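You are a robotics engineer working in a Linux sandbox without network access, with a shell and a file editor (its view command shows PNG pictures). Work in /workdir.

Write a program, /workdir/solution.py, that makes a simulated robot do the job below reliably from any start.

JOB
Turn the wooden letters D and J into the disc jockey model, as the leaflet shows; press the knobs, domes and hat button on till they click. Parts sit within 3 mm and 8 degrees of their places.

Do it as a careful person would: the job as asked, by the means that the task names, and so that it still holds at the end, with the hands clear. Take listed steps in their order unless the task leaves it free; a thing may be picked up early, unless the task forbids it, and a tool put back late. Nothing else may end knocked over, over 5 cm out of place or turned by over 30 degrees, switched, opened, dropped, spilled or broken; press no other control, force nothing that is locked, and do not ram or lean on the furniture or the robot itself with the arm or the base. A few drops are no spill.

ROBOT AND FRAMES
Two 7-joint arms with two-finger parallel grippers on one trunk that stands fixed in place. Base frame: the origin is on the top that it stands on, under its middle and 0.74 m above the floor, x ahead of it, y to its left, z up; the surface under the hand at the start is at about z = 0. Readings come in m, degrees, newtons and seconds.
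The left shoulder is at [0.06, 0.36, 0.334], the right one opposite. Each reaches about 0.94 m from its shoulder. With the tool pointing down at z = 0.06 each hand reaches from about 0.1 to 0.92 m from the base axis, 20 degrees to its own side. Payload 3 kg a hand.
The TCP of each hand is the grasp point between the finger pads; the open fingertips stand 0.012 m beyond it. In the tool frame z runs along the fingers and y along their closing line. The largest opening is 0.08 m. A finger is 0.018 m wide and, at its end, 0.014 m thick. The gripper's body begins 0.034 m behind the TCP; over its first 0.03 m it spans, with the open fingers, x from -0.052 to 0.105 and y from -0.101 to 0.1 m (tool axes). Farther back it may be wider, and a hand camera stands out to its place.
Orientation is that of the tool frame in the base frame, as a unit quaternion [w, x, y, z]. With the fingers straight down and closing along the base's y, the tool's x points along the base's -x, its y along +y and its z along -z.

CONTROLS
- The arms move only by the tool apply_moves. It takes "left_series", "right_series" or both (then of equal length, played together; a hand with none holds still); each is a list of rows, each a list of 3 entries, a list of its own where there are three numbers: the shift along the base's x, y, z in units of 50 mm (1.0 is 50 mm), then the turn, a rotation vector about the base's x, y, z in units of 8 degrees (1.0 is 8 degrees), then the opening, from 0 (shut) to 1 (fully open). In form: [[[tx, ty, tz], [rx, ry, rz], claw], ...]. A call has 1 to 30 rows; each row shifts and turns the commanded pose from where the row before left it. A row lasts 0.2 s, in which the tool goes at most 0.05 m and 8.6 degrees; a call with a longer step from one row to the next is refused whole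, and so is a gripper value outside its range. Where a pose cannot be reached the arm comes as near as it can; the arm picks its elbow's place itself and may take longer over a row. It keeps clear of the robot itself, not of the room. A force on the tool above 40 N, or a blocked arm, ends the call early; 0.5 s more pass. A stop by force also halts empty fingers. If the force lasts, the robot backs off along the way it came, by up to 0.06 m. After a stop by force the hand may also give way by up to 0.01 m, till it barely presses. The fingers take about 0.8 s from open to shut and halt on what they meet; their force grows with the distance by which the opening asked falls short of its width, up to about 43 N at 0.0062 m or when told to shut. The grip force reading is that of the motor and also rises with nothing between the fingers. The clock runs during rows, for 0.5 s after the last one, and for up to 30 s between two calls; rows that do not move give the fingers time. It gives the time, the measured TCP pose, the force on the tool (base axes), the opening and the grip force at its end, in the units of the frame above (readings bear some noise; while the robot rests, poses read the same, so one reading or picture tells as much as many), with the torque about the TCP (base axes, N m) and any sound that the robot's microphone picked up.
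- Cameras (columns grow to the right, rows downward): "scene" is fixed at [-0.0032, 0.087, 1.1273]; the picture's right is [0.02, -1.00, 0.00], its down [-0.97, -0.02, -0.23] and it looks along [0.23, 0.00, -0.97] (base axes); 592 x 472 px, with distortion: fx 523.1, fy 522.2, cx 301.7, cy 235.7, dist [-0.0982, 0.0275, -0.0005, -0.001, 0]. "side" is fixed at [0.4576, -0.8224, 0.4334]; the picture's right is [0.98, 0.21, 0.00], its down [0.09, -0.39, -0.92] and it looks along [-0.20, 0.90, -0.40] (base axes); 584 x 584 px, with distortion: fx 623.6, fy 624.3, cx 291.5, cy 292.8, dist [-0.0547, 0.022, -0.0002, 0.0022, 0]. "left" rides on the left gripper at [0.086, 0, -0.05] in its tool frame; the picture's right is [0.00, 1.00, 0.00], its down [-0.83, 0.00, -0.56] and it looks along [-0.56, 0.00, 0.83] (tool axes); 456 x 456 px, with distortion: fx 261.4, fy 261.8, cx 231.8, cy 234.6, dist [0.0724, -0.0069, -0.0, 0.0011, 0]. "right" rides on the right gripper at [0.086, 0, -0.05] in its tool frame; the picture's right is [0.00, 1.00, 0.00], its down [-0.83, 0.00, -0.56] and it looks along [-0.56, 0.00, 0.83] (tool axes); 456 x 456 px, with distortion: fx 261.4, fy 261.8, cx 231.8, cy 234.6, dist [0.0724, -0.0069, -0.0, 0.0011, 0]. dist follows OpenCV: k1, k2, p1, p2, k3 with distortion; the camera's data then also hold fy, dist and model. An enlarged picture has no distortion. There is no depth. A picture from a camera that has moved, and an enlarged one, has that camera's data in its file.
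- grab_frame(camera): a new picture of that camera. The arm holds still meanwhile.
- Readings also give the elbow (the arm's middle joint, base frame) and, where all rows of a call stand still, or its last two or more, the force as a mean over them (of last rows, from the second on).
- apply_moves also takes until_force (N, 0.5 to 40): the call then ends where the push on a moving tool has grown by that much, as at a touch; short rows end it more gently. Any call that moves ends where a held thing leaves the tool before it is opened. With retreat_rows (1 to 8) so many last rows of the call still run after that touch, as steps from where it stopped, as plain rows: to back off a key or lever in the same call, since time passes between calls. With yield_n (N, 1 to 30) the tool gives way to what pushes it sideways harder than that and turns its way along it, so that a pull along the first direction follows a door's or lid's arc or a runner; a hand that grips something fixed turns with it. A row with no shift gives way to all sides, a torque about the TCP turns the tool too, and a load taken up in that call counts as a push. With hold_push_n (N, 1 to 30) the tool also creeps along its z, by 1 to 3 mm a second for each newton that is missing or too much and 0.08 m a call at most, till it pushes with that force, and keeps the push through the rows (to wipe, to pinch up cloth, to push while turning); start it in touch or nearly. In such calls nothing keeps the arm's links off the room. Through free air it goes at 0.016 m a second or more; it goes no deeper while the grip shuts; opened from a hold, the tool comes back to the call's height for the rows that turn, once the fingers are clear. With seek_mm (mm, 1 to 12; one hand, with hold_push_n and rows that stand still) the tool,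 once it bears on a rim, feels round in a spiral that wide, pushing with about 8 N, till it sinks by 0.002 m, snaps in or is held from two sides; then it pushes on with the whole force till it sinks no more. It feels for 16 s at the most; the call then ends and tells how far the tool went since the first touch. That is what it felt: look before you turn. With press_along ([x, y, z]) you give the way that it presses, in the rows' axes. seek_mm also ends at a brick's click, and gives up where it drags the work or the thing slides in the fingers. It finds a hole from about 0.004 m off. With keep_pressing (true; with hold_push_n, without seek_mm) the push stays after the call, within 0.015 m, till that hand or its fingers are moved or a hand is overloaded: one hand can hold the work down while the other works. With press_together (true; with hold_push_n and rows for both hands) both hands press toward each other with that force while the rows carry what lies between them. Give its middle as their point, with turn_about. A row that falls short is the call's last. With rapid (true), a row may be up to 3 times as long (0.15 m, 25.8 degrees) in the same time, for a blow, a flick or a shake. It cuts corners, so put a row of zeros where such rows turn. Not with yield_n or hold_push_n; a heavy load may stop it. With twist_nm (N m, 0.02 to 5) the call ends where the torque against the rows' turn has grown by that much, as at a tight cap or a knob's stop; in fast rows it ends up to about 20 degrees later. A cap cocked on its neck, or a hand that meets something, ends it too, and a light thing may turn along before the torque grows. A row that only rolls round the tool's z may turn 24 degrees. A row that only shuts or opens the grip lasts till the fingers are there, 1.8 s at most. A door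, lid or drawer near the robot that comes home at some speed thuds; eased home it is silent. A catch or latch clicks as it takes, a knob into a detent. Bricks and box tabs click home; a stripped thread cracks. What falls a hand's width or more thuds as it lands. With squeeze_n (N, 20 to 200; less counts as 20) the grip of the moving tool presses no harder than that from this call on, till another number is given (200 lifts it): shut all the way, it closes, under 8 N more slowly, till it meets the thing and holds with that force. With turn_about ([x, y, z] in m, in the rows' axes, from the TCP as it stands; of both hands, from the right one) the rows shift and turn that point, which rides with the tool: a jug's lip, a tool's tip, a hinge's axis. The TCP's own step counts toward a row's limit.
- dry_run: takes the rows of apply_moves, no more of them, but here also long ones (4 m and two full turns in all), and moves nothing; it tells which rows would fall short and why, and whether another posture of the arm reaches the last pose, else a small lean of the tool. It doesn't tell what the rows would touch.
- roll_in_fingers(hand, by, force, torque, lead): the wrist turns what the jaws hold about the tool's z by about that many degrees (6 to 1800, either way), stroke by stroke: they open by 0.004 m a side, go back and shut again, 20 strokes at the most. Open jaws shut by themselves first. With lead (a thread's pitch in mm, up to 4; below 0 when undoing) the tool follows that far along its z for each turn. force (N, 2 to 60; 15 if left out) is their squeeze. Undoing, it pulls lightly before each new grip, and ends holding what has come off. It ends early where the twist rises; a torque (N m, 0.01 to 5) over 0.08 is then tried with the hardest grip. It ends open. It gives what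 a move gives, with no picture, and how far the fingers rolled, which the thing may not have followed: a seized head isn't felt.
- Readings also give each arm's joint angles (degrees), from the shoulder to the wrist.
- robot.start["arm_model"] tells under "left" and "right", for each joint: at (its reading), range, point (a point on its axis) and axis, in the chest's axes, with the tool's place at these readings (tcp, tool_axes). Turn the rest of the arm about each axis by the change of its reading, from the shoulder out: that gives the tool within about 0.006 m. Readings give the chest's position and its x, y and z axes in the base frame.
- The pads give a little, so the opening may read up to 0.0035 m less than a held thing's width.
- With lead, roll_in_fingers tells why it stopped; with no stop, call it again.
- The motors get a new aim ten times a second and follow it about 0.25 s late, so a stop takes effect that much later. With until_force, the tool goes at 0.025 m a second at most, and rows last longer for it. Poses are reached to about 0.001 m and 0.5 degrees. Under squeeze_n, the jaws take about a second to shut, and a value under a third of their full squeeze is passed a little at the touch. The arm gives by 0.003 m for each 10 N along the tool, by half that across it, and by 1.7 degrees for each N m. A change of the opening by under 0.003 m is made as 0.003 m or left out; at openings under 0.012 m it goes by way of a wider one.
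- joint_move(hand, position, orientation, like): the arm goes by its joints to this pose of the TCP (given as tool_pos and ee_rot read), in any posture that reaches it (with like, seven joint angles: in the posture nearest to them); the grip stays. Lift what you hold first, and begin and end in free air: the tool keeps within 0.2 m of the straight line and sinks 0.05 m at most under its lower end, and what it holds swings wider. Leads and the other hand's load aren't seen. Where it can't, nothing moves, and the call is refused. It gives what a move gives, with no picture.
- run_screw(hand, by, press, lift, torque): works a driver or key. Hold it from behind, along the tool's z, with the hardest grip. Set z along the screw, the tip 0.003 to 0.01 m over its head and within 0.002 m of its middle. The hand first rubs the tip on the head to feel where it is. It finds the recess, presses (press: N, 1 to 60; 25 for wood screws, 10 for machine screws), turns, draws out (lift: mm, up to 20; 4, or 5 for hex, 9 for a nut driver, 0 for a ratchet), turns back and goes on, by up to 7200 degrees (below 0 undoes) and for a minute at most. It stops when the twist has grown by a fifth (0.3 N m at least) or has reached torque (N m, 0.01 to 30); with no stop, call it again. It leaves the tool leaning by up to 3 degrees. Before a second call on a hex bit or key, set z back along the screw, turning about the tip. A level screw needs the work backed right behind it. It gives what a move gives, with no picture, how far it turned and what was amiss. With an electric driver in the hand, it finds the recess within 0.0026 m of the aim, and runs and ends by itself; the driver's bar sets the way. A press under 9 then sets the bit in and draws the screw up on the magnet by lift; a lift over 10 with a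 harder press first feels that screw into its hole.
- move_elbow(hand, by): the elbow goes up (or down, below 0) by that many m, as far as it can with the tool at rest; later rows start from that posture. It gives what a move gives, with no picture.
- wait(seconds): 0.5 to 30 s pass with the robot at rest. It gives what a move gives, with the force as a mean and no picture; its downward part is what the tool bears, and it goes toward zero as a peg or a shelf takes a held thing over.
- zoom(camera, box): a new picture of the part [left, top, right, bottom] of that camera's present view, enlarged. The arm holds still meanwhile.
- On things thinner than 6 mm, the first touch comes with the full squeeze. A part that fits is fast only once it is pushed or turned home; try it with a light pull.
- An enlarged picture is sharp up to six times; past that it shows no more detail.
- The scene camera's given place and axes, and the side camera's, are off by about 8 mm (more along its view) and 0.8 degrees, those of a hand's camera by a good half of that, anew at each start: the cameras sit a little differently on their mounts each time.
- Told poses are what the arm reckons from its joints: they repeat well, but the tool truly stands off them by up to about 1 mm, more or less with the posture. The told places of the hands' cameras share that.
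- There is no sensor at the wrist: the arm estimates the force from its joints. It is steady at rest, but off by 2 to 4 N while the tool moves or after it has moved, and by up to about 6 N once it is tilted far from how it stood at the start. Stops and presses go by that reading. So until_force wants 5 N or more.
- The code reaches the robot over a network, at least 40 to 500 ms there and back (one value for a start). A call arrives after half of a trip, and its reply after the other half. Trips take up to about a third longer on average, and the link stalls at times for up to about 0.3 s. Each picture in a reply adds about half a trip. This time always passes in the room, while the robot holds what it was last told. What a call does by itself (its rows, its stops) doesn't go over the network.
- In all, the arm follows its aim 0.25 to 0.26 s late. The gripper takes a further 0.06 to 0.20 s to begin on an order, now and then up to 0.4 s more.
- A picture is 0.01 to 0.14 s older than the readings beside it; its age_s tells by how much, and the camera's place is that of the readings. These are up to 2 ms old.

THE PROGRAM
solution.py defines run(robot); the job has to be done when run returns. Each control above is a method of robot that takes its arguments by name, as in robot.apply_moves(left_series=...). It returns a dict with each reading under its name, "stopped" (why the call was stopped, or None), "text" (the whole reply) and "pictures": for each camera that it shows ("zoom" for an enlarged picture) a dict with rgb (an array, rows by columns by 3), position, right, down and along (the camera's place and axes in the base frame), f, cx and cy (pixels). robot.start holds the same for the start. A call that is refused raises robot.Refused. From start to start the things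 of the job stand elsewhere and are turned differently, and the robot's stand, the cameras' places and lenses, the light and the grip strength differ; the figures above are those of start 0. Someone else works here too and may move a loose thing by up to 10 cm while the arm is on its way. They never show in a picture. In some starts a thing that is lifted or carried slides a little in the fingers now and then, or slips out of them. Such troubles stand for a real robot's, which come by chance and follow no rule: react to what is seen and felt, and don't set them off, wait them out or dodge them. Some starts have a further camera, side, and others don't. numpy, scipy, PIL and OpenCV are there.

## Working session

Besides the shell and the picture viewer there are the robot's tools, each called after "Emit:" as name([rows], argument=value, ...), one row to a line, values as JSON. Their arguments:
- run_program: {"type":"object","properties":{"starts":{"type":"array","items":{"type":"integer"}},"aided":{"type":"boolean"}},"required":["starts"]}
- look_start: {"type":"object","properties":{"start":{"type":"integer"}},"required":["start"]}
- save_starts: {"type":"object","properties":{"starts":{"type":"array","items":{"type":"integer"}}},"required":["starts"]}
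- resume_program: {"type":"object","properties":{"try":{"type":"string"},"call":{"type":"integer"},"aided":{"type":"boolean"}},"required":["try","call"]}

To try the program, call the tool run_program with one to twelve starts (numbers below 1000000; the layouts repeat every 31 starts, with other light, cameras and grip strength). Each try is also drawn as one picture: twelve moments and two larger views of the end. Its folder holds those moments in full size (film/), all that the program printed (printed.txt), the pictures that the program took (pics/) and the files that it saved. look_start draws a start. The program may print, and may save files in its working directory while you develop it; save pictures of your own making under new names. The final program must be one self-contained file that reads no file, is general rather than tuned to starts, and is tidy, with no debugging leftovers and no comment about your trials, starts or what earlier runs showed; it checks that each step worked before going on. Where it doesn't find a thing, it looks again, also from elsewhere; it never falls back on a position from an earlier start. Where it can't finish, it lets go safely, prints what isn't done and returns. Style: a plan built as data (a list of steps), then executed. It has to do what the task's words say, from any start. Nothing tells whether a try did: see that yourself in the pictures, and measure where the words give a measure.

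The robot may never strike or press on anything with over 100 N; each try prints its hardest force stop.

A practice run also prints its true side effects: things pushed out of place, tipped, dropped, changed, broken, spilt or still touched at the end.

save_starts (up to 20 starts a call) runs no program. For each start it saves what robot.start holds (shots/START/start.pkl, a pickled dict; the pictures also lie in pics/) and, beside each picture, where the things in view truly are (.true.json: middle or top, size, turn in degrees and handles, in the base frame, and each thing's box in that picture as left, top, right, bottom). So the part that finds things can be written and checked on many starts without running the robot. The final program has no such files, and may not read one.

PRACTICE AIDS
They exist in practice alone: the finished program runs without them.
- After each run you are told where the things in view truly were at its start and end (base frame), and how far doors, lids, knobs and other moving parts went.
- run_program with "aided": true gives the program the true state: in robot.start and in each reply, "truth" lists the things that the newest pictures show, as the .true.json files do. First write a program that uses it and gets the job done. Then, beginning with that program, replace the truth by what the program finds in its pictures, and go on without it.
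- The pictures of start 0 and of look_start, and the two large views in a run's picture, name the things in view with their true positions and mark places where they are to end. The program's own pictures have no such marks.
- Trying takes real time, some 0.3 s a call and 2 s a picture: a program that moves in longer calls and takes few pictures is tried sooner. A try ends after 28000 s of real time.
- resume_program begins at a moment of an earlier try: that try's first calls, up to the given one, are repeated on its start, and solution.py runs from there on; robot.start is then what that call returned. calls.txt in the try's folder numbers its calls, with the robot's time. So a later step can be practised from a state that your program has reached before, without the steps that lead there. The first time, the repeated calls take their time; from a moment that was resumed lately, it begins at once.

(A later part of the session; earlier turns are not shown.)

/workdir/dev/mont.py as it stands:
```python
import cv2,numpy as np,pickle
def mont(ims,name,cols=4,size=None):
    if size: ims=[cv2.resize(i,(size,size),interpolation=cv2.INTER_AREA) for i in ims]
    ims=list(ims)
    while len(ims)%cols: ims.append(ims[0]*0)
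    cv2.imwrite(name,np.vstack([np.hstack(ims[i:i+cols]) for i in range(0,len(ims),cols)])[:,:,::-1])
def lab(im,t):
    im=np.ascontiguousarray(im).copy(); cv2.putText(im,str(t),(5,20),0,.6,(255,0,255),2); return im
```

View /workdir/runs/037_start49/film.png

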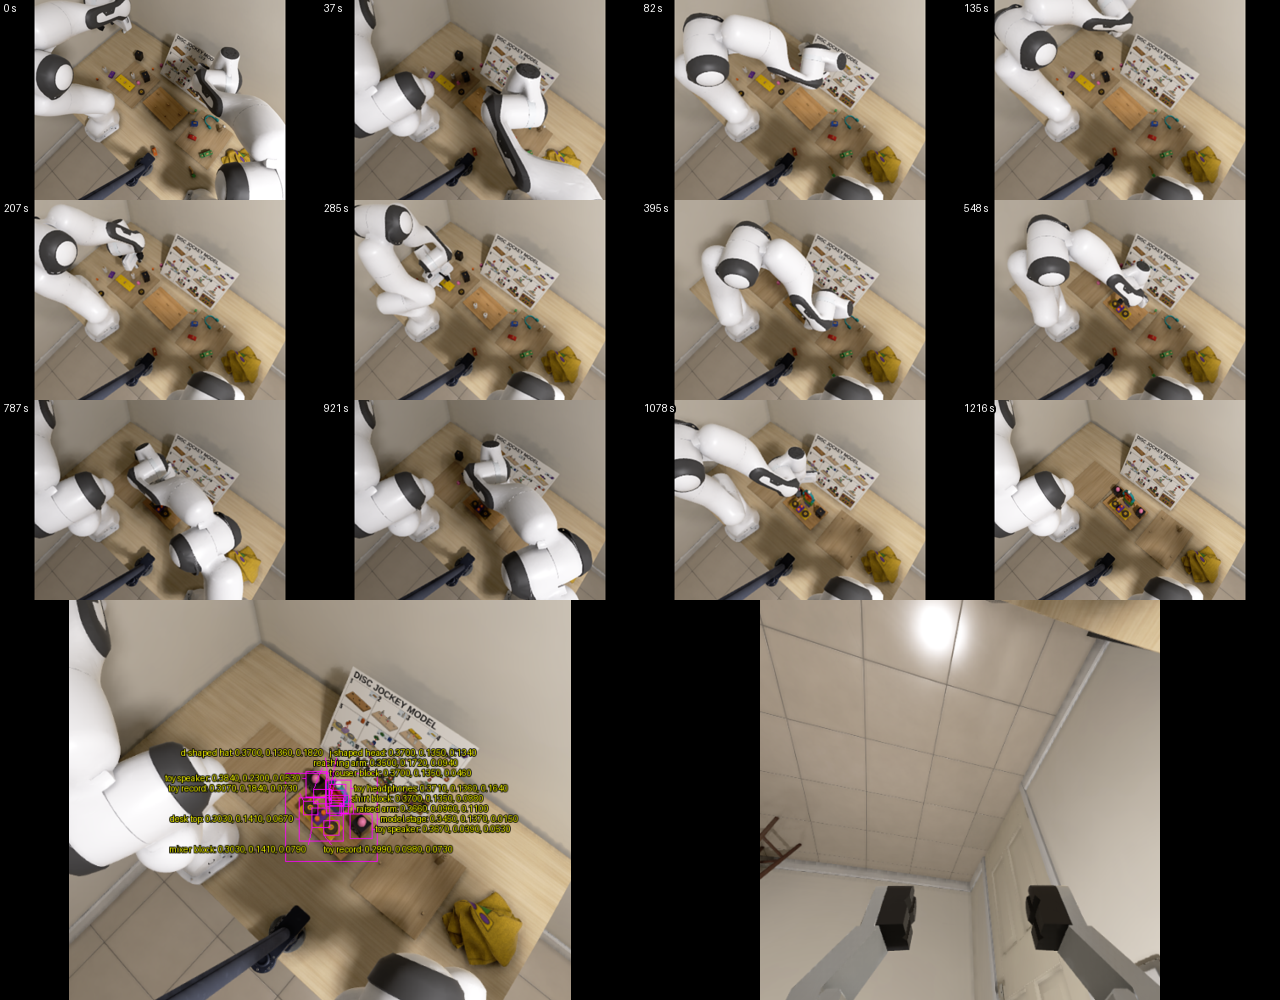

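```bash
cd /workdir; awk '/== reaching arm 0/{f=1} f' runs/037_start53/log.txt | cut -c1-260 | sed 's/.hardest press.*//' | head -130 | grep -v "watch\|load" 
```

```text
[ 707|1372| 152|424] == reaching arm 0
[ 707|1407| 160|424] take REACHIN(256,-536,13.1)y-90 right cost 3.37 w 10 lean 30 30 
[ 731|1423| 161|434]    miss [-0.57 -0.41  0.49] mm [-0.1  0.2  0.1] deg width 8.7 force 29 [2.  0.2 3.2]
[ 746|1452| 162|447]    push 9 False [-0.32  0.8  -2.97] mm [-0.4 -0.1  0.1] deg [-0.1  2.9  3.3] []
[ 752|1461| 162|452]    verify reaching arm [ 0.35  0.48 -1.04] mm [ 1.7 -0.6  0.1] deg views 1 share 0.88 of 93 colour 0.88 rival 0.12
[ 752|1461| 162|452] == raised arm 0
[ 752|1496| 170|452] take RAISED_(302,-320,21.2)y87^38 left cost 2.19 w 18 lean 23 15 
[ 779|1517| 170|464]    miss [ 0.56  0.19 -0.13] mm [-0.1  0.1 -0. ] deg width 17.7 force 29 [-0.3 -0.2  0.8]
[ 798|1557| 172|479]    push 9 False [ 0.42 -1.79 -0.03] mm [-0.3 -0.2  0.2] deg [-1.4  0.2  7.3] []
[ 804|1568| 172|484]    verify raised arm [0.6  0.11 0.44] mm [1.9 0.2 0.9] deg views 1 share 0.90 of 85 colour 0.98 rival -0.09
[ 804|1568| 172|484] == J head 0
[ 804|1581| 175|484] take HEAD(546,-459,28.7)y95 right cost 0.67 w 20 lean 0 0 
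[ 821|1594| 175|495]    miss [-0.64  0.49 -0.47] mm [-0.1 -0.3  0.3] deg width 19.2 force 29 [ 1.6 -0.5  2.5]
[ 839|1619| 176|509]    push 9 True [0.55 0.41 1.85] mm [ 0.   0.1 -0.1] deg [0.2 0.7 0.5] []
[ 843|1624| 176|513]    verify J head [-0.12 -0.22  1.7 ] mm [-0.  0. -0.] deg views 1 share 0.97 of 199 colour 0.83 rival 0.33
[ 843|1624| 176|513] == D hat 0
[ 843|1628| 178|513] take HAT(339,-405,29.2)y47 left cost 1.18 w 20 lean 15 15 
[ 862|1642| 178|525]    miss [-0.49  0.24 -0.35] mm [-0.2  0.   0.1] deg width 19.8 force 29 [1.3 0.3 1.6]
[ 877|1675| 179|538]    push 9 False [ 0.56 -0.73  0.37] mm [ 0.1  0.1 -0.1] deg [-1.6  1.   8.3] []
[ 883|1686| 179|543]    verify D hat [ 0.59 -0.08  0.06] mm [ 0.2  0.  -0.1] deg views 1 share 0.99 of 152 colour 0.91 rival 0.00
[ 883|1686| 179|543] == headphones 0
[ 883|2004| 253|543] take HEADPHO(377,-508,16.6)y-18^94 right cost 6.43 w 68 lean 10 10 aside
[ 928|2033| 253|553]    miss [1.02 0.1  0.13] mm [-0.   0.1 -0.1] deg width 67.4 force 29 [2.2 0.4 0.9]
[ 947|2058| 254|562]    push 5 True [ 0.26 -0.42 -0.01] mm [-0.  0.  0.] deg [0.5 0.  0. ] []
[ 952|2062| 254|565] == headphones 1
[ 952|2062| 254|565] review [0.285 0.16  0.   ]
[ 968|2080| 256|573]    examine HEADPHO(286,160,16.8)y90^95 views 3 share 0.91 colour 0.96 rival -0.04
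[ 968|2088| 257|573] take HEADPHO(286,160,16.8)y90^95 right cost 2.80 w 68 lean 35 60 
[ 992|2107| 258|585]    miss [ 0.22  0.46 -0.17] mm [0.3 0.4 0.2] deg width 67.4 force 29 [-0.4  2.5  1.3]
[1014|2149| 259|599]    push 9 False [ 0.5  -0.15 -0.45] mm [ 0.2  0.2 -0. ] deg [0.6 0.3 8.2] []
[1020|2160| 259|604]    verify headphones [-0.07 -0.1  -0.52] mm [-0.  -0.7  0.1] deg views 1 share 0.90 of 372 colour 0.88 rival 0.00
[1020|2160| 259|604] == hat button 0
[1020|2183| 263|604] take BUTTON(474,-276,6.5)y-154^3 left cost 1.24 w 15 lean 0 0 
[1045|2213| 265|615]    stopped left stopped in row 9 (left hand): the arm was blocked (forearm on something outside); the commanded pose is now the measured one [ 0.475 -0.282  0.034] [0.2 2.  1.1] [-0.54  1.27 -0.78 -1.1   0.87  2.08 -1.38]
[1045|2213| 265|615] TROUBLE hat button Setback('the left hand met something') 
[1045|2213| 265|615] == hat button 1
[1050|2220| 265|618] review [ 0.475 -0.282  0.   ]
[1069|2236| 266|626]    model [-0.56  0.42 -0.23] mm [0.  0.  0.3] deg share 0.79 of 2965
[1069|2238| 266|626]    verify raised arm [0.21 0.35 0.61] mm [ 4.1  0.5 -0.4] deg views 2 share 0.81 of 228 colour 0.91 rival 0.19
[1069|2239| 266|626]    verify front knob [0.3  0.78 0.05] mm [ 4.  -0.7  0.2] deg views 1 share 0.63 of 46 colour 1.00 rival 0.00
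[1076|2246| 267|631]    verify front knob [ 1.   -0.72  0.33] mm [-0.3 -1.2  0.7] deg views 3 share 0.89 of 196 colour 0.92 rival 0.00
[1076|2247| 267|631]    verify right record [ 0.21  0.28 -0.43] mm [-2.6  0.   0.2] deg views 1 share 0.60 of 118 colour 0.69 rival 0.00
[1082|2255| 267|635]    verify right record [ 0.68 -0.55 -0.58] mm [1.1 0.7 0.4] deg views 3 share 0.79 of 487 colour 0.79 rival 0.00
[1082|2259| 268|635]    examine BUTTON(473,-276,6.7)y-33^3 views 3 share 0.81 colour 0.72 rival 0.80
[1097|2272| 270|643]    examine BUTTON(473,-276,6.8)y-174 views 5 share 0.84 colour 0.75 rival 0.70
[1097|2276| 271|643] take BUTTON(473,-276,6.8)y-174 right cost 0.95 w 15 lean 15 15 
[1112|2287| 271|652]    miss [-0.05 -0.01  0.47] mm [-0.4 -0.1 -0.1] deg width 14.1 force 29 [ 1.7  1.7 -0.3]
[1129|2318| 274|665]    push 9 True [1.28 0.44 0.89] mm [-0.1  0.2 -0.1] deg [0.5 0.2 0.4] ['heard: snap', 
[1134|2325| 274|669]    verify hat button [-0.32  0.07  1.93] mm [ 0.1 -0.6  0.6] deg views 1 share 0.93 of 83 colour 0.99 rival 0.00
[1134|2325| 274|669] == left speaker 0
[1134|2362| 283|669] take SPEAKER(312,8,40.5)y-115 right cost 1.46 w 40 lean 30 30 
[1158|2381| 283|679]    miss [-0.67 -0.18 -0.43] mm [-0.2 -0.2 -0. ] deg width 40.1 force 29 [0.8 0.3 1.1]
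[1172|2405| 284|691]    push 9 True [0.05 0.83 1.82] mm [0.2 0.1 0. ] deg [-0.2  1.2  0.3] [
```

```bash
cd /workdir; cat src/35_space.py src/30_arm.py src/55_room.py | head -400
```

```text
# ----------------------------------------------------------------------------
# Free space and routes through it
# ----------------------------------------------------------------------------

MAX_OPENING = 0.08
TRAVEL_HEIGHT = 0.095  # above any loose part, wherever it may have been put
# Boxes (low, high) in the tool frame; those of a finger count y from its pad outward.
HAND_BOXES = np.array([
    [(-0.02, -0.102, -0.055), (0.02, 0.102, -0.0335)], [(-0.032, -0.104, -0.105), (0.032, 0.104, -0.055)],
    [(0.074, -0.014, -0.08), (0.113, 0.014, -0.046)], [(0.03, -0.007, -0.095), (0.08, 0.007, -0.055)],
    [(-0.053, -0.018, -0.086), (-0.02, 0.018, -0.0435)]])
FINGER_BOXES = np.array([
    [(-0.009, 0, -0.006), (0.009, 0.0145, 0.012)], [(-0.0098, 0, -0.02), (0.0098, 0.0215, -0.006)],
    [(-0.0105, 0, -0.034), (0.0105, 0.0265, -0.02)]])
CORNERS = np.array(list(itertools.product((0, 1), repeat=3)))


def box_corners(boxes):
    return (boxes[:, :1] + CORNERS * (boxes[:, 1:] - boxes[:, :1])).reshape(-1, 3)


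HAND_BLOCKS, FINGER_BLOCKS = (Kind(painted('white', *(box_corners(box[None]) / MM for box in boxes)))
                              for boxes in (HAND_BOXES, FINGER_BOXES))


def finger_balls(opening):
    return np.array([(0, s * (opening / 2 + y), z, r) for s in (1, -1)
                     for y, z, r in ((0.007, 0.003, 0.013), (0.013, -0.02, 0.016))])


def load_balls(load):
    cloud = load.cloud
    cells = cloud[np.unique(np.round(cloud / 0.016), axis=0, return_index=True)[1]]
    return np.c_[cells, np.full(len(cells), 0.012)]


def hand_bodies(pose, opening):
    return [Body(HAND_BLOCKS, pose)] + finger_bodies(FINGER_BLOCKS, pose, opening)


def finger_bodies(kind, pose, opening):
    return [Body(kind, pose @ frame(turn(2, angle)) @ frame(pos=opening / 2 * Y)) for angle in (0, np.pi)]


def hand_distances(points, pose, opening):
    """The least distance from points to the fingers, and to the rest of the hand, exact up to a centimetre."""
    x, y, z = pose[:3, :3].T.astype(np.float32) @ points.T - (pose[:3, 3] @ pose[:3, :3]).astype(np.float32)[:, None]
    y = np.abs(y)
    by_finger = (np.abs(x) < 0.02) & (z < 0.022) & (z > -0.044) & (y < opening / 2 + 0.036)
    by_hand = (z < -0.023) & (z > -0.115) & (x > -0.063) & (x < 0.123) & (y < 0.114)
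    return [box_distance(np.c_[x[near], y[near] - inset, z[near]][:, None], boxes[:, 0], boxes[:, 1]).min(initial=0.01)
            for near, inset, boxes in ((by_finger, opening / 2, FINGER_BOXES), (by_hand, 0, HAND_BOXES))]


class Space:
    """What one arm has to keep clear of: bodies, loose points, the table, two walls and the other arm's balls."""

    def __init__(self, bodies, points, corner, other_balls):
        self.bodies, self.corner, self.other_balls = bodies, corner[:2], other_balls
        self.points = np.vstack([points] + [body.cloud for body in bodies]).astype(np.float32)

    @cached_property
    def tree(self):
        return cKDTree(self.points)

    def bounds_gap(self, points):
        return np.minimum(points[..., 2], (self.corner - points[..., :2]).min(-1))

    def arm_gaps(self, chain, q, extra=None):
        """Gaps of the arm to the room and to the robot; extra balls on the tool bring the hand into the first."""
        links = chain.links(q)
        centres, riders = chain.balls(links), finger_balls(0.04) if extra is None else extra
        balls = np.concatenate([centres, carry(links[:, 8], riders[:, :3])], 1)
        radii = np.r_[BALL_RADIUS, riders[:, 3]]
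        i, j = np.nonzero(np.c_[SELF_PAIRS, np.repeat(BALL_LINK[:, None] <= 4, len(riders), 1)])
        own = (norm(balls[:, i] - balls[:, j]) - BALL_RADIUS[i] - radii[j]).min(-1)
        moving = np.r_[~ON_SHOULDER, np.ones(len(riders), bool)]
        other = self.other_balls
        square = ((balls[:, moving] ** 2).sum(-1)[..., None] + (other[:, :3] ** 2).sum(-1)
                  - 2 * balls[:, moving] @ other[:, :3].T)
        own = np.minimum(own, (np.sqrt(np.maximum(square, 0)) - other[:, 3] - radii[moving, None]).min((1, 2)))
        if extra is None:
            moving &= np.r_[~ON_HAND, np.zeros(len(riders), bool)]
        near = np.minimum(self.tree.query(balls[:, moving], distance_upper_bound=0.11)[0], self.bounds_gap(balls[:, moving]))
        return (near - radii[moving]).min(-1), own

    def clear_above(self, pose, extra):
        """The pose raised until the hand, with extra balls on it, is in free air."""
        balls, lifts = np.vstack([BALLS[BALL_LINK == 8, 1:], extra]), np.arange(0, 0.2, 0.01)
        centres = carry(pose, balls[:, :3]) + lifts[:, None, None] * UP
        gaps = np.minimum(self.tree.query(centres, distance_upper_bound=0.08)[0], centres[..., 2] - TRAVEL_HEIGHT + 0.015)
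        return shifted(pose, lifts[np.argmax(np.minimum((gaps - balls[:, 3]).min(1), 0.015))] * UP)

    def hand_gaps(self, pose, opening):
        """The gaps of the fingers and of the hand's body to the surroundings, exact up to a centimetre."""
        tips = box_corners(FINGER_BOXES) + Y * opening / 2
        tips, hand = carry(pose, np.vstack([tips, tips * [1, -1, 1]])), carry(pose, box_corners(HAND_BOXES))
        gaps = np.minimum([self.bounds_gap(tips).min(), self.bounds_gap(hand).min()],
                          hand_distances(self.points, pose, opening))
        for body in self.bodies:
            if body.shape.radius > 0.06:
                gaps[0] = min(gaps[0], body.shape.depth(carry(inverse(body.pose), tips)).min())
        return gaps


def travel_of(a, b):
    """Roughly how far, in metres, the arm's far end sweeps between two postures."""
    return np.abs(a - b) @ [0.6, 0.6, 0.45, 0.45, 0.25, 0.25, 0.12]


def find_route(chain, space, start, goal, extra, rng):
    """Postures to pass from start to goal over the table, straight in the joints from each to the next, or None."""
    def lowest(q):
        hand = np.vstack([BALLS[ON_HAND, 1:], extra])
        return (carry(chain.tool(q), hand[:, :3])[..., 2] - hand[:, 3]).min(-1)

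    ends = np.array([start, goal])
    end_poses = chain.tool(ends)
    end_gaps, end_own = space.arm_gaps(chain, ends, extra)
    end_gaps, least_own = np.minimum(end_gaps, 0.022) - 0.003, min(0.03, end_own.min() - 0.004)
    least_height = min(TRAVEL_HEIGHT, lowest(ends).min()) - 0.01
    near_corner = np.minimum([0.1, space.corner[1] - TABLE[1] + 0.15], end_poses[:, :2, 3].min(0) - 0.04)

    def free_share(a, b):
        q = np.linspace(a, b, int(travel_of(a, b) / 0.03) + 3)
        poses = chain.tool(q)
        distances, angles = gap(poses[:, None], end_poses)
        need = np.minimum(0.032, (end_gaps + 0.15 * distances + 0.02 * angles).min(1))
        room, own = space.arm_gaps(chain, q, extra)
        strays = (lowest(q) < least_height) | np.any(poses[:, :2, 3] < near_corner, 1)
        blocked = np.nonzero((room < need) | (own < least_own) | strays)[0]
        return 1.0 if not len(blocked) else max(0, blocked[0] - 1) / len(q)

    def free(a, b):
        return free_share(a, b) == 1

    def raised():
        for height in (0.05, 0.1, 0.17, 0.25):
            lifted, fine = chain.follow(ends, shifted(chain.tool(ends), height * UP))
            middle = ends.mean(0, keepdims=True)
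            middle, middle_fine = chain.follow(middle, shifted(chain.tool(middle), height * UP))
            for vias, usable in ((middle, middle_fine[0]), (lifted[:1], fine[0]), (lifted[1:], fine[1]),
                                 (lifted, fine.all())):
                path = [start, *vias, goal]
                if usable and all(free(a, b) for a, b in zip(path, path[1:])):
                    return path

    def grown():
        trees = [[[start]], [[goal]]]
        for attempt in range(400):
            aim = ends[0] + rng.random() * (ends[1] - ends[0]) if attempt % 3 else chain.rest
            aim = np.clip(aim + rng.normal(0, 0.3 + attempt / 300, 7), chain.low + 0.05, chain.high - 0.05)
            tips = {}
            for side in (attempt % 2, 1 - attempt % 2):
                branch = min(trees[side], key=lambda b: travel_of(b[-1], aim))
                share = free_share(branch[-1], aim)
                if share == 0:
                    break
                aim = branch[-1] + share * (aim - branch[-1])
                tips[side] = branch + [aim]
                trees[side].append(tips[side])
                if len(tips) == 2 and share == 1:
                    return tips[0] + tips[1][-2::-1]

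    path = [start, goal] if free(start, goal) else raised() or grown()
    if path is None:
        return None
    short, i = [start], 0
    while i < len(path) - 1:
        i = next((j for j in range(len(path) - 1, i + 1, -1) if free(path[i], path[j])), i + 1)
        short.append(path[i])
    return [q for a, b in zip(short, short[1:]) for q in gentle_legs(chain, a, b)]


def gentle_legs(chain, a, b):
    """Splits a joint move until the tool neither swings wide of the straight line nor dips."""
    places = chain.tool(np.linspace(a, b, 11))[:, :3, 3]
    if (norm(places - np.linspace(places[0], places[-1], 11)).max() < 0.12
            and places[:, 2].min() > min(places[0, 2], places[-1, 2]) - 0.03):
        return [b]
    return gentle_legs(chain, a, (a + b) / 2) + gentle_legs(chain, (a + b) / 2, b)


# ----------------------------------------------------------------------------
# Kinematics and the robot's own shape
# ----------------------------------------------------------------------------

UPPER_ARM, FOREARM, ELBOW_OFFSET, WRIST_OFFSET, TOOL_LENGTH = 0.316, 0.384, 0.0825, 0.088, 0.207
LINKS = [frame(turn(0, twist * DEG), turn(0, twist * DEG) @ [a, 0, d]) for a, d, twist in (
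    (0, 0, 0), (0, 0, -90), (0, UPPER_ARM, 90), (ELBOW_OFFSET, 0, 90),
    (-ELBOW_OFFSET, FOREARM, -90), (0, 0, 90), (WRIST_OFFSET, 0, 90))]
TOOL = frame(turn(2, np.pi), [0, 0, TOOL_LENGTH])
CAMERA_MOUNT = frame(turn(1, -34.23 * DEG) @ turn(2, 90 * DEG), [0.0863, 0, -0.0507])

# Balls (link, x, y, z, radius) that cover an arm; link 0 is its foot and link 8 the tool.
BALLS = np.array([
    (0, 0, 0, -0.29, 0.078), (0, -0.075, 0, -0.29, 0.08), (0, 0, 0, -0.21, 0.064),
    (1, 0, 0, -0.16, 0.06), (1, 0, -0.02, -0.1, 0.062), (1, 0, -0.04, -0.04, 0.062), (1, 0, -0.075, 0, 0.06),
    (2, 0, 0, 0.025, 0.06), (2, 0, 0, 0.075, 0.06), (2, 0, -0.06, 0.035, 0.06), (2, 0, -0.115, 0.01, 0.06),
    (2, 0, -0.17, 0, 0.06), (3, 0, 0, -0.1, 0.06), (3, 0.03, 0.015, -0.05, 0.06), (3, 0.08, 0.02, 0, 0.056),
    (3, 0.08, 0.062, 0, 0.056), (4, 0, 0, 0.02, 0.056), (4, 0, 0, 0.062, 0.056), (4, -0.05, 0.045, 0.02, 0.06),
    (4, -0.082, 0.095, 0, 0.06), (5, 0, 0, -0.225, 0.06), (5, 0, 0.03, -0.185, 0.052), (5, 0, 0.07, -0.14, 0.037),
    (5, 0, 0.085, -0.1, 0.035), (5, 0, 0.09, -0.055, 0.038), (5, 0, 0.08, 0, 0.053), (5, 0, 0.035, 0, 0.053),
    (6, 0, 0, 0.005, 0.053), (6, 0.045, 0.01, 0, 0.05), (6, 0.088, 0.04, 0, 0.05), (6, 0.088, -0.01, 0, 0.05),
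    (8, 0, 0, -0.13, 0.05), (8, 0.058, 0, -0.122, 0.032), (8, 0, -0.058, -0.122, 0.032)]
    + [(8, 0, y, -0.08, 0.035) for y in (-0.075, -0.038, 0, 0.038, 0.075)]
    + [(8, 0, y, -0.052, 0.026) for y in (-0.084, -0.056, -0.028, 0, 0.028, 0.056, 0.084)]
    + [(8, 0.093, 0, -0.06, 0.022), (8, 0.05, 0, -0.078, 0.018), (8, -0.038, 0, -0.063, 0.027)])
BALL_LINK, BALL_RADIUS = BALLS[:, 0].astype(int), BALLS[:, 4]
ON_HAND = (BALL_LINK == 8) & (BALLS[:, 3] > -0.1)
ON_SHOULDER = (BALL_LINK < 2) | ((BALL_LINK == 2) & (norm(BALLS[:, 1:4]) < 0.1))
# Balls round a foot, from the point under the shoulder with y inward, that the controller keeps both arms well off.
KEEP_OUT = np.array([(0.005, 0.005, 0.03, 0.082), (0.005, 0.005, 0.075, 0.0795), (0.005, 0.005, 0.12, 0.077)])
SELF_PAIRS = (((BALL_LINK[:, None] <= 2) & (BALL_LINK >= 5)) | ((BALL_LINK[:, None] <= 4) & (BALL_LINK == 8))
              | ((BALL_LINK[:, None] == 5) & (BALLS[:, None, 3] < -0.09) & ON_HAND))


class Chain:
    """One seven-joint arm: poses from joint angles, and joint angles from poses."""

    def __init__(self, side, start):
        model = start['arm_model'][side]
        mirror = -1 if side == 'left' else 1
        self.signs = np.array([mirror, 1, mirror, -1, mirror, -1, mirror]) * DEG
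        self.zero = np.array([0, 0, 0, 0, 0, np.pi, 0])
        ends = np.array([self.from_reading(end) for end in np.transpose(model['range'])])
        self.low, self.high = ends.min(0), ends.max(0)
        self.shoulder = np.array(start['chest position']) + model['point'][0]
        self.keep_out = KEEP_OUT * [1, mirror, 1, 1] + [*self.shoulder[:2], 0, 0]
        self.rest = np.array([0, -0.3, 0, -2.0, 0, 1.7, 0])

    def from_reading(self, degrees):
        return np.asarray(degrees) * self.signs + self.zero

    def to_reading(self, q):
        return ((q - self.zero) / self.signs).tolist()

    def links(self, q):
        """Frames of the foot, the seven links and the tool, stacked on the third axis from the end."""
        q = np.asarray(q)
        out = [np.broadcast_to(frame(pos=self.shoulder), q.shape[:-1] + (4, 4))]
        for i, link in enumerate(LINKS):
            out.append(out[-1] @ link @ frame(turn(2, q[..., i])))
        return np.stack(out + [out[-1] @ TOOL], -3)

    def tool(self, q):
        return self.links(q)[..., 8, :, :]

    @staticmethod
    def balls(links):
        own = links[..., BALL_LINK, :3, :]
        return np.einsum('...ij,...j->...i', own[..., :3], BALLS[:, 1:4]) + own[..., 3]

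    def margin(self, q):
        return np.minimum(q - self.low, self.high - q).min(-1)

    def awkwardness(self, q):
        """Small for a posture with the elbow up and every joint well inside its range."""
        room = np.minimum(q - self.low, self.high - q)
        weights = np.array([0.04, 0.05, 0.3, 0.02, 0.15, 0.03, 0.02])
        stretched, wrist_straight = np.maximum(q[..., 3] + 0.9, 0), np.maximum(q[..., 5] - 2.9, 0)
        return ((q - self.rest) ** 2 @ weights + 6 * np.sum(np.maximum(0.3 - room, 0) ** 2, -1)
                + 6 * stretched ** 2 + 2.5 * wrist_straight)

    def solve(self, poses, samples=48):
        """All postures for each pose, with the last joint sampled: (poses, postures, 7) and their validity."""
        q7 = np.linspace(self.low[6], self.high[6], samples + 2)[1:-1]
        flange = (poses @ inverse(TOOL))[:, None]
        rot6 = flange[..., :3, :3] @ turn(2, -q7) @ LINKS[6][:3, :3].T
        to_shoulder = self.shoulder - flange[..., :3, 3] + WRIST_OFFSET * rot6[..., 0]
        vx, vy, vz = np.einsum('...ji,...j->i...', rot6, to_shoulder)
        a, upper, fore = ELBOW_OFFSET, UPPER_ARM, FOREARM
        along, across = upper * fore - a * a, a * (upper + fore)
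        bend = (norm(to_shoulder) ** 2 - 2 * a * a - upper ** 2 - fore ** 2) / (2 * np.hypot(along, across))
        q4 = -np.arctan2(across, along) - np.arccos(np.clip(bend, -1, 1))
        ux = a - a * np.cos(q4) - upper * np.sin(q4)
        swing = (a * np.sin(q4) - upper * np.cos(q4) - fore) / np.maximum(np.hypot(vx, vy), 1e-9)
        found = []
        for branch in (1, -1):
            q6 = (np.arctan2(vx, vy) + branch * np.arccos(np.clip(swing, -1, 1)) + 1) % (2 * np.pi) - 1
            q5 = np.arctan2(vz * np.sign(ux), (np.cos(q6) * vx - np.sin(q6) * vy) * np.sign(ux))
            rot3 = rot6
            for link, angle in ((5, q6), (4, q5), (3, q4)):
                rot3 = rot3 @ turn(2, -angle) @ LINKS[link][:3, :3].T
            for flip in (1, -1):
                found.append(np.stack([
                    np.arctan2(flip * rot3[..., 1, 2], flip * rot3[..., 0, 2]),
                    flip * np.arccos(np.clip(rot3[..., 2, 2], -1, 1)),
                    np.arctan2(flip * rot3[..., 2, 1], -flip * rot3[..., 2, 0]),
                    q4, q5, q6, np.broadcast_to(q7, q4.shape)], -1))
        q = np.concatenate(found, 1)
        return q, np.tile((np.abs(bend) < 1) & (np.abs(swing) < 1), 4) & (self.margin(q) > 1.5 * DEG)

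    def follow(self, q, pose):
        """The postures reached from q by the least joint motion to nearby poses, and whether they get there."""
        q = np.array(q)
        for _ in range(6):
            links = self.links(q)
            tool, axes = links[:, 8], links[:, 1:8, :3, 2]
            jacobian = np.concatenate([np.cross(axes, tool[:, None, :3, 3] - links[:, 1:8, :3, 3]), axes * 0.3], -1)
            miss = np.concatenate([pose[..., :3, 3] - tool[:, :3, 3],
                                   0.3 * vector_of(pose[..., :3, :3] @ np.swapaxes(tool[:, :3, :3], 1, 2))], -1)
            square = np.swapaxes(jacobian, 1, 2) @ jacobian + 1e-5 * np.eye(6)
            q += np.clip((jacobian @ np.linalg.solve(square, miss[..., None]))[..., 0], -0.4, 0.4)
        return q, (norm(miss) < 1 * MM) & (self.margin(q) > 1 * DEG)


# ----------------------------------------------------------------------------
# The room
# ----------------------------------------------------------------------------

TABLE = np.array([0.8, 1.4])
TRUNK = Kind(painted('black', lathe([(50, 0), (50, 80)]), block((-100, 75), (-30, 30), (80, 108)),
                     *limb([(0, 0, 100), (-200, 0, 900)], 24)))
FOOT = Kind(painted('white', lathe([(74, 0), (74, 15), (60, 130)]), np.vstack([block((-155, -10), (-98, 98), (0, 18)), slab(90, 130, (0, 18))])))
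LEAFLET = Kind(painted('white', block((0, 200), (-210, 210), (0, 4)), prism([(0, 4), (5, 4), (165, 259), (161, 262)], 420),
                       prism([(130, 200), (180, 4), (190, 4), (136, 208)], 330)))
LEAFLET_FROM_CORNER = np.array([-0.211, -0.7, 0])
BOARD = Kind(painted('wood', slab(270, 240, (0, 6))))
HOLDERS = np.array([  # the pegs on the right board: x, y, width, depth, top
    (92, -42, 16, 16, 72), (92, -42, 8, 8, 80), (92, 79, 8, 14, 16), (-25, 89, 7, 7, 16), (-62, -96, 7, 7, 16)])
PEG_BOARD = Kind(BOARD.pieces + painted('wood', *(slab(width, depth, (6, top)) + (x, y, 0)
                                                  for x, y, width, depth, top in HOLDERS)))
CLOTH_PEAK, CLOTH_SLOPES = np.array([0.025, -0.02, 0.068]), np.array([0.45, 0.25, 0])
MAP_STEP = 0.003


def heaped(points):
    """Of the points that look like the cloth from above, those that lie under the slopes of its heap."""
    return points[points[:, 2] < CLOTH_PEAK[2] - norm((points - points.mean(0) - CLOTH_PEAK) * CLOTH_SLOPES)]


def warmth(rgb):
    return np.log((rgb[..., 0] + 8) / (rgb[..., 2] + 8))


def find_corner(views, guess=(0.72, 0.75), reach=(0.22, 0.35)):
    """The table's far left corner, from where its warm wood gives way to the pale walls and the leaflet."""
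    pairs = []
    for step in (0.012, 0.025):
        pairs += [((-step, y, 0), (step, y, 0)) for y in np.arange(-1.38, 0, 0.03) if abs(y + 0.7) > 0.3]
        pairs += [((x, -step, 0), (x, step, 0)) for x in np.arange(-0.7, 0, 0.03)]
        slope = np.array([0.16, 0, 0.26])
        pairs += [LEAFLET_FROM_CORNER + y * Y + [-step * X, step / 2 * unit(slope)] for y in np.arange(-0.2, 0.21, 0.02)]
        pairs += [LEAFLET_FROM_CORNER + share * slope + np.outer([0.21 + step, 0.21 - step / 2], side * Y)
                  for share in np.arange(0.03, 0.5, 0.05) for side in (1, -1)]
    pairs = np.array(pairs)
    corners = np.array(list(itertools.product(*(np.arange(a - b, a + b, 0.006) for a, b in zip(guess, reach)), [0])))
    score = np.zeros(len(corners))
    for view in views:
        for chunk in np.array_split(np.arange(len(corners)), len(corners) // 300 + 1):
            pixels, depth = view.project(corners[chunk, None, None] + pairs)
            warm = warmth(view.sample(pixels, 1.5))
            seen = (view.holds(pixels) & (depth > 0.1)).all(-1)
            score[chunk] += (seen * np.clip(warm[..., 0] - warm[..., 1] - 0.03, -0.15, 0.15)).sum(-1)
    return corners[score.argmax()]


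def warmth_slopes(views, origin, size):
    """How the wood's warmth changes along x and y on a level map, averaged over the views."""
    to_world = np.array([[0, MAP_STEP, origin[0]], [MAP_STEP, 0, origin[1]], [0, 0, origin[2]], [0, 0, 1]])
    total, count = np.zeros((2, size, size), np.float32), np.full((size, size), 0.3, np.float32)
    for view in views:
        warm, wood = (cv2.warpPerspective(np.float32(layer), view.matrix @ to_world, (size, size),
                                          flags=cv2.INTER_LINEAR | cv2.WARP_INVERSE_MAP)
                      for layer in (cv2.GaussianBlur(warmth(view.rgb), (0, 0), 1.5), view.labels == WOOD))
        seen = cv2.erode(wood, np.ones((4, 4))) > 0.5
        total += np.clip(np.gradient(warm), -0.04, 0.04) * seen
        count += seen
    return cv2.GaussianBlur(np.dstack(total / count), (0, 0), 0.8)


def find_slab(views, kind, middle, reach, yaws, others, apart):
    """The best place near a middle, and so far apart from other bodies, for a wooden slab darker than the table."""
    half = kind.shape.corners[:8].max(0)
    size = int(2 * (reach + 0.16) / MAP_STEP)
    origin = np.r_[middle[:2] - size * MAP_STEP / 2, half[2]]
    slopes = warmth_slopes(views, origin, size)
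    points = origin + MAP_STEP * np.dstack([*np.indices((size, size)), np.zeros((size, size))])
    sides = np.round(half[:2] / MAP_STEP).astype(int)
    free = (norm(points[..., :2] - middle[:2]) < reach) & (np.abs(points[..., 0] - middle[0]) < 0.25)
    for body in others:
        free &= norm((points - body.centre)[..., :2]) > apart
    layers, best = np.float32(np.dstack([slopes, free])), (-1, None)
    for yaw in yaws:
        warp = cv2.getRotationMatrix2D((size / 2, size / 2), -yaw, 1)
        turned, rot, score = cv2.warpAffine(layers, warp, free.shape), turn(2, yaw * DEG), 0
        for axis in (0, 1):
            rise = ndimage.uniform_filter1d(turned[..., :2] @ np.float32(rot[:2, axis]), 2 * sides[1 - axis], 1 - axis)
            score += sum(np.sqrt(np.maximum(side * np.roll(rise, side * sides[axis], axis), 0)) for side in (1, -1))
        spot = np.unravel_index(np.argmax(score * (turned[..., 2] == 1)), score.shape)
        if score[spot] > best[0]:
            place = middle * [1, 1, 0] + rot[:, :2] @ (np.array(spot) - size / 2) * MAP_STEP
            best = (score[spot], frame(rot, place))
    return Body(kind, best[1])
```

```bash
cd /workdir; cat tmp/k1.py; cat dev/hooks.py | head -90; sed -n 1,40p dev/load.py; grep -n "1045\|104[0-5]\." runs/037_start53/calls.txt | head; grep -n "dry" runs/037_start53/log.txt | head
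```

```text
"""k1.py RUN CP t0 t1 [load kind]: clearances of joint moves to the model"""
import sys;sys.path.insert(0,'/workdir/tmp')
from q8 import *
run=sys.argv[1];c=restore(None,f'/workdir/runs/{run}/cp_{sys.argv[2]}.pkl');t0,t1=float(sys.argv[3]),float(sys.argv[4])
ld=None
if len(sys.argv)>5:
    d=pickle.load(open(glob.glob(f'/workdir/runs/{run}/ov/{sys.argv[5]}_*.pkl')[0],'rb'))
    v=d['view'];b=unbody(d['bodies'])[0]
    tool=v['told']@inverse(CAMERA_MOUNT);ld=b.moved(inverse(tool));print(desc(ld))
sp=Space(c.model,np.zeros((0,3)),c.corner,np.array([[9.,0,0,0]]))
for m in moves(f'/workdir/runs/{run}/moves.pkl'):
    if not t0<=m['t']<=t1: continue
    h=c.hands[m['hand']=='right'];q=h.chain.from_reading(m['like']);q0=m['before'][h.side];q1=m['after'][h.side]
    ex=finger_balls(m['opening'][h.side])
    if ld and m['opening'][h.side]<.044: ex=np.vstack([ex,load_balls(ld)])
    g=lambda a,b:sp.arm_gaps(h.chain,np.linspace(a,b,40),ex)[0]/MM
    A,B=g(q0,q),g(q0,q1)
    print('%.1f'%m['t'],h.side,m['ok'],'planned %.0f reached %.0f at %d'%(A.min(),B.min(),B.argmin()),'dev %.2f travel %.2f'%(travel_of(q,q1),travel_of(q0,q1)),(np.array(m['position'])/MM).round(),q0.round(2),q1.round(2))


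# ---- development hooks
import pickle,time,os,types,traceback
np.set_printoptions(suppress=True,linewidth=200,precision=3)
KINDS={k:v for k,v in globals().items() if isinstance(v,Kind)}
KNAME={v:k for k,v in KINDS.items()}
def pack(o):
    if isinstance(o,View): return dict(_='view',raw=o.raw,focal=o.focal,middle=o.middle,told=o.told,riders=pack(o.riders),balls=o.balls,cam=id(o.camera),corr=o.camera.correction,cov=o.camera.covariance,gain=o.camera.gain)
    if isinstance(o,Body): return dict(_='body',kind=KNAME[o.kind],pose=o.pose,step=o.step and o.step.name)
    if isinstance(o,Kind): return dict(_='kind',kind=KNAME[o])
    if isinstance(o,(list,tuple)): return [pack(x) for x in o]
    if isinstance(o,dict): return {k:pack(x) for k,x in o.items()}
    return o
def unbody(o):
    if isinstance(o,list): return [unbody(x) for x in o]
    return o and Body(KINDS[o['kind']],o['pose'],next((s for s in PLAN if s.name==o.get('step')),None))
def dump(name,**kw): pickle.dump(pack(kw),open(name+'.pkl','wb'))
T0=time.time();CALLS=[0];CELL=[]
LOG=[None]
def say(*a):
    if LOG[0] is None: LOG[0]=open('log.txt','a') if '/runs/' in os.getcwd() else __import__('sys').stdout
    print('[%4.0f|%4.0f|%4.0f|%d]'%(CELL[0].reply['time'],time.time()-T0,time.process_time(),CALLS[0]),*a,flush=True,file=LOG[0])
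def desc(b):
    R=b.pose[:3,:3];return '%s(%.0f,%.0f,%.1f)y%.0f%s'%(KNAME[b.kind][:7],*(b.centre/MM),np.arctan2(R[1,0],R[0,0])/DEG,'' if R[2,2]>.999 else '^%.0f'%(np.arccos(R[2,2])/DEG))
def diff(a,b,axes=np.eye(3)):
    return '%s mm %s deg'%(((b[:3,3]-a[:3,3])@axes/MM).round(2),(vector_of(b[:3,:3]@a[:3,:3].T)@axes/DEG).round(1))
_init=Cell.__init__
def init(self,robot): _init(self,robot);CELL[:]=[self]
Cell.__init__=init
_call=Cell.call
def call(self,name,**kw):
    def note(ok):
        if name=='joint_move': pickle.dump(dict(kw,ok=ok,before=before,after={h.side:h.q for h in self.hands},opening={h.side:h.opening for h in self.hands},t=self.reply['time']),open('moves.pkl','ab'))
    before={h.side:h.q for h in self.hands}
    try: r=_call(self,name,**kw)
    except self.robot.Refused as e: say('   refused',name,str(e)[:90]);note(False);raise
    note(True)
    CALLS[0]+=1;return r
Cell.call=call
def checkpoint(c,name):
    if not os.path.exists('start.pkl'): pickle.dump(c.start0 if hasattr(c,'start0') else c.robot.start,open('start.pkl','wb'))
    dump('cp_'+name,calls=CALLS[0],clicked=[s.name for s,v in c.clicked.items() if v],reply={k:v for k,v in c.reply.items() if k!='pictures'},corner=c.corner,doubt=c.doubt,cloth=c.cloth,furniture=c.furniture,model=c.model,loose=c.loose,
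         hands=[dict(cam=vars(h.camera),offsets=np.array(h.offsets),asked=h.asked_opening,parked=h.parked,drift=h.drift,load=h.load,width=h.load_width) for h in c.hands])
def restore(robot,path):
    d=pickle.load(open(path,'rb'));st=pickle.load(open(os.path.dirname(path)+'/start.pkl','rb'))
    c=Cell(types.SimpleNamespace(start=st));c.start0=st;CALLS[0]=d['calls']
    if robot: c.robot=robot
    c.reply=d['reply'];c.corner,c.doubt,c.cloth=d['corner'],d['doubt'],d['cloth'];c.furniture,c.model,c.loose=(unbody(d[k]) for k in ('furniture','model','loose'))
    c.clicked={s:s.name in d.get('clicked',[s.name]) for s in PLAN}
    for h,s in zip(c.hands,d['hands']):
        h.calibrated=True
        vars(h.camera).update(s['cam']);h.offsets=list(s['offsets']);h.asked_opening,h.parked,h.drift,h.load,h.load_width=s['asked'],s['parked'],s['drift'],unbody(s['load']),s['width']
    return c
KIT=[s.kind for s in PLAN]
KEPT=[0]
def keep(view,bodies,others):
    if '/runs/' not in os.getcwd(): return
    im=np.clip(view.rgb,0,255).astype('u1').copy()
    for b in bodies:
        e=visible_edges(view,b,[o for o in list(bodies)+list(others) if o is not b],300)
        for p in view.project(carry(b.pose,e.points(b.shape)))[0]: cv2.circle(im,tuple(np.round(p*8).astype(int)),7,(255,0,0) if b.kind is HEADPHONES else (0,255,255),-1,cv2.LINE_AA,3)
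    os.makedirs('ov',exist_ok=True);KEPT[0]+=1
    cv2.imwrite('ov/%04d_%d.jpg'%(CALLS[0],KEPT[0]),im[...,::-1],[1,85])
    pickle.dump(pack(dict(view=view,bodies=list(bodies),others=list(others))),open('ov/%04d_%d.pkl'%(CALLS[0],KEPT[0]),'wb'))
def sounds(c): return [l for l in c.reply['text'].split('\n') if not l.startswith(('left','right','chest','time','stopped'))]
def resumed(robot):
    return RESUME and restore(robot,'/workdir/runs/%s/cp_%s.pkl'%RESUME)
RESUME=None
import glob,os,pickle,sys
_d=os.path.dirname(os.path.abspath(__file__))
for _f in sorted(glob.glob(_d+'/../src/[1-9]*.py')): exec(compile(open(_f).read(),_f,'exec'))
from mont import *
def start(s): return pickle.load(open(f'{_d}/../shots/{s}/start.pkl','rb'))
def proj(pic,P):
    C=np.array([pic['right'],pic['down'],pic['along']]); X=(np.asarray(P,float)-pic['position'])@C.T
    u=X[...,:2]/X[...,2:]
    if 'dist' in pic:
        k=pic['dist'];r=(u**2).sum(-1,keepdims=True);u=u*(1+k[0]*r+k[1]*r*r)
    return u*[pic['f'],pic.get('fy',pic['f'])]+[pic['cx'],pic['cy']],X[...,2]
def ray(pic,uv):
    u0=(np.asarray(uv,float)-[pic['cx'],pic['cy']])/[pic['f'],pic.get('fy',pic['f'])];u=u0
    if 'dist' in pic:
        k=pic['dist']
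        for i in range(10): r=(u**2).sum(-1,keepdims=True);u=u0/(1+k[0]*r+k[1]*r*r)
    return u[...,:1]*pic['right']+u[...,1:]*pic['down']+pic['along']
def tri(obs):
    A=np.zeros((3,3));b=np.zeros(3)
    for pic,uv in obs:
        d=unit(ray(pic,uv));M=np.eye(3)-np.outer(d,d);A+=M;b+=M@pic['position']
    P=np.linalg.solve(A,b);return P.round(4),[float(norm(proj(pic,P)[0]-uv).round(1)) for pic,uv in obs]
def onz(pic,uv,z=0):
    d=ray(pic,uv);return (pic['position']+d*((z-pic['position'][2])/d[...,2:])).round(4)
def ortho(pic,z=0,res=.002,x=(.85,-.2),y=(1.0,-.9)):
    X,Y=np.meshgrid(np.arange(x[0],x[1],-res),np.arange(y[0],y[1],-res),indexing='ij')
    u,d=proj(pic,np.stack([X,Y,X*0+z],-1));u[d<0]=-9
    return cv2.remap(pic['rgb'],u[...,0].astype('f4'),u[...,1].astype('f4'),cv2.INTER_LINEAR)
def undist(p):
    K=np.array([[p['f'],0,p['cx']],[0,p.get('fy',p['f']),p['cy']],[0,0,1]]);q=dict(p);q['rgb']=cv2.undistort(p['rgb'],K,np.array(p['dist']));q.pop('dist');return q
np.set_printoptions(suppress=True,linewidth=200,precision=3)
def truth(s):
    import json
    T={}
    for cam in ('scene','side','left','right'):
        try:
            for t in json.load(open(f'{_d}/../shots/{s}/pics/000_{cam}.true.json'))['things']:
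                if not any(np.allclose(u['centre'],t['centre']) for u in T.get(t['name'],[])): T.setdefault(t['name'],[]).append(t)
        except FileNotFoundError: pass
    return T
613:613 1042.5 s apply_moves
614:614 1042.7 s zoom
615:615 1045.4 s apply_moves
1045:1045 1724.7 s joint_move
```

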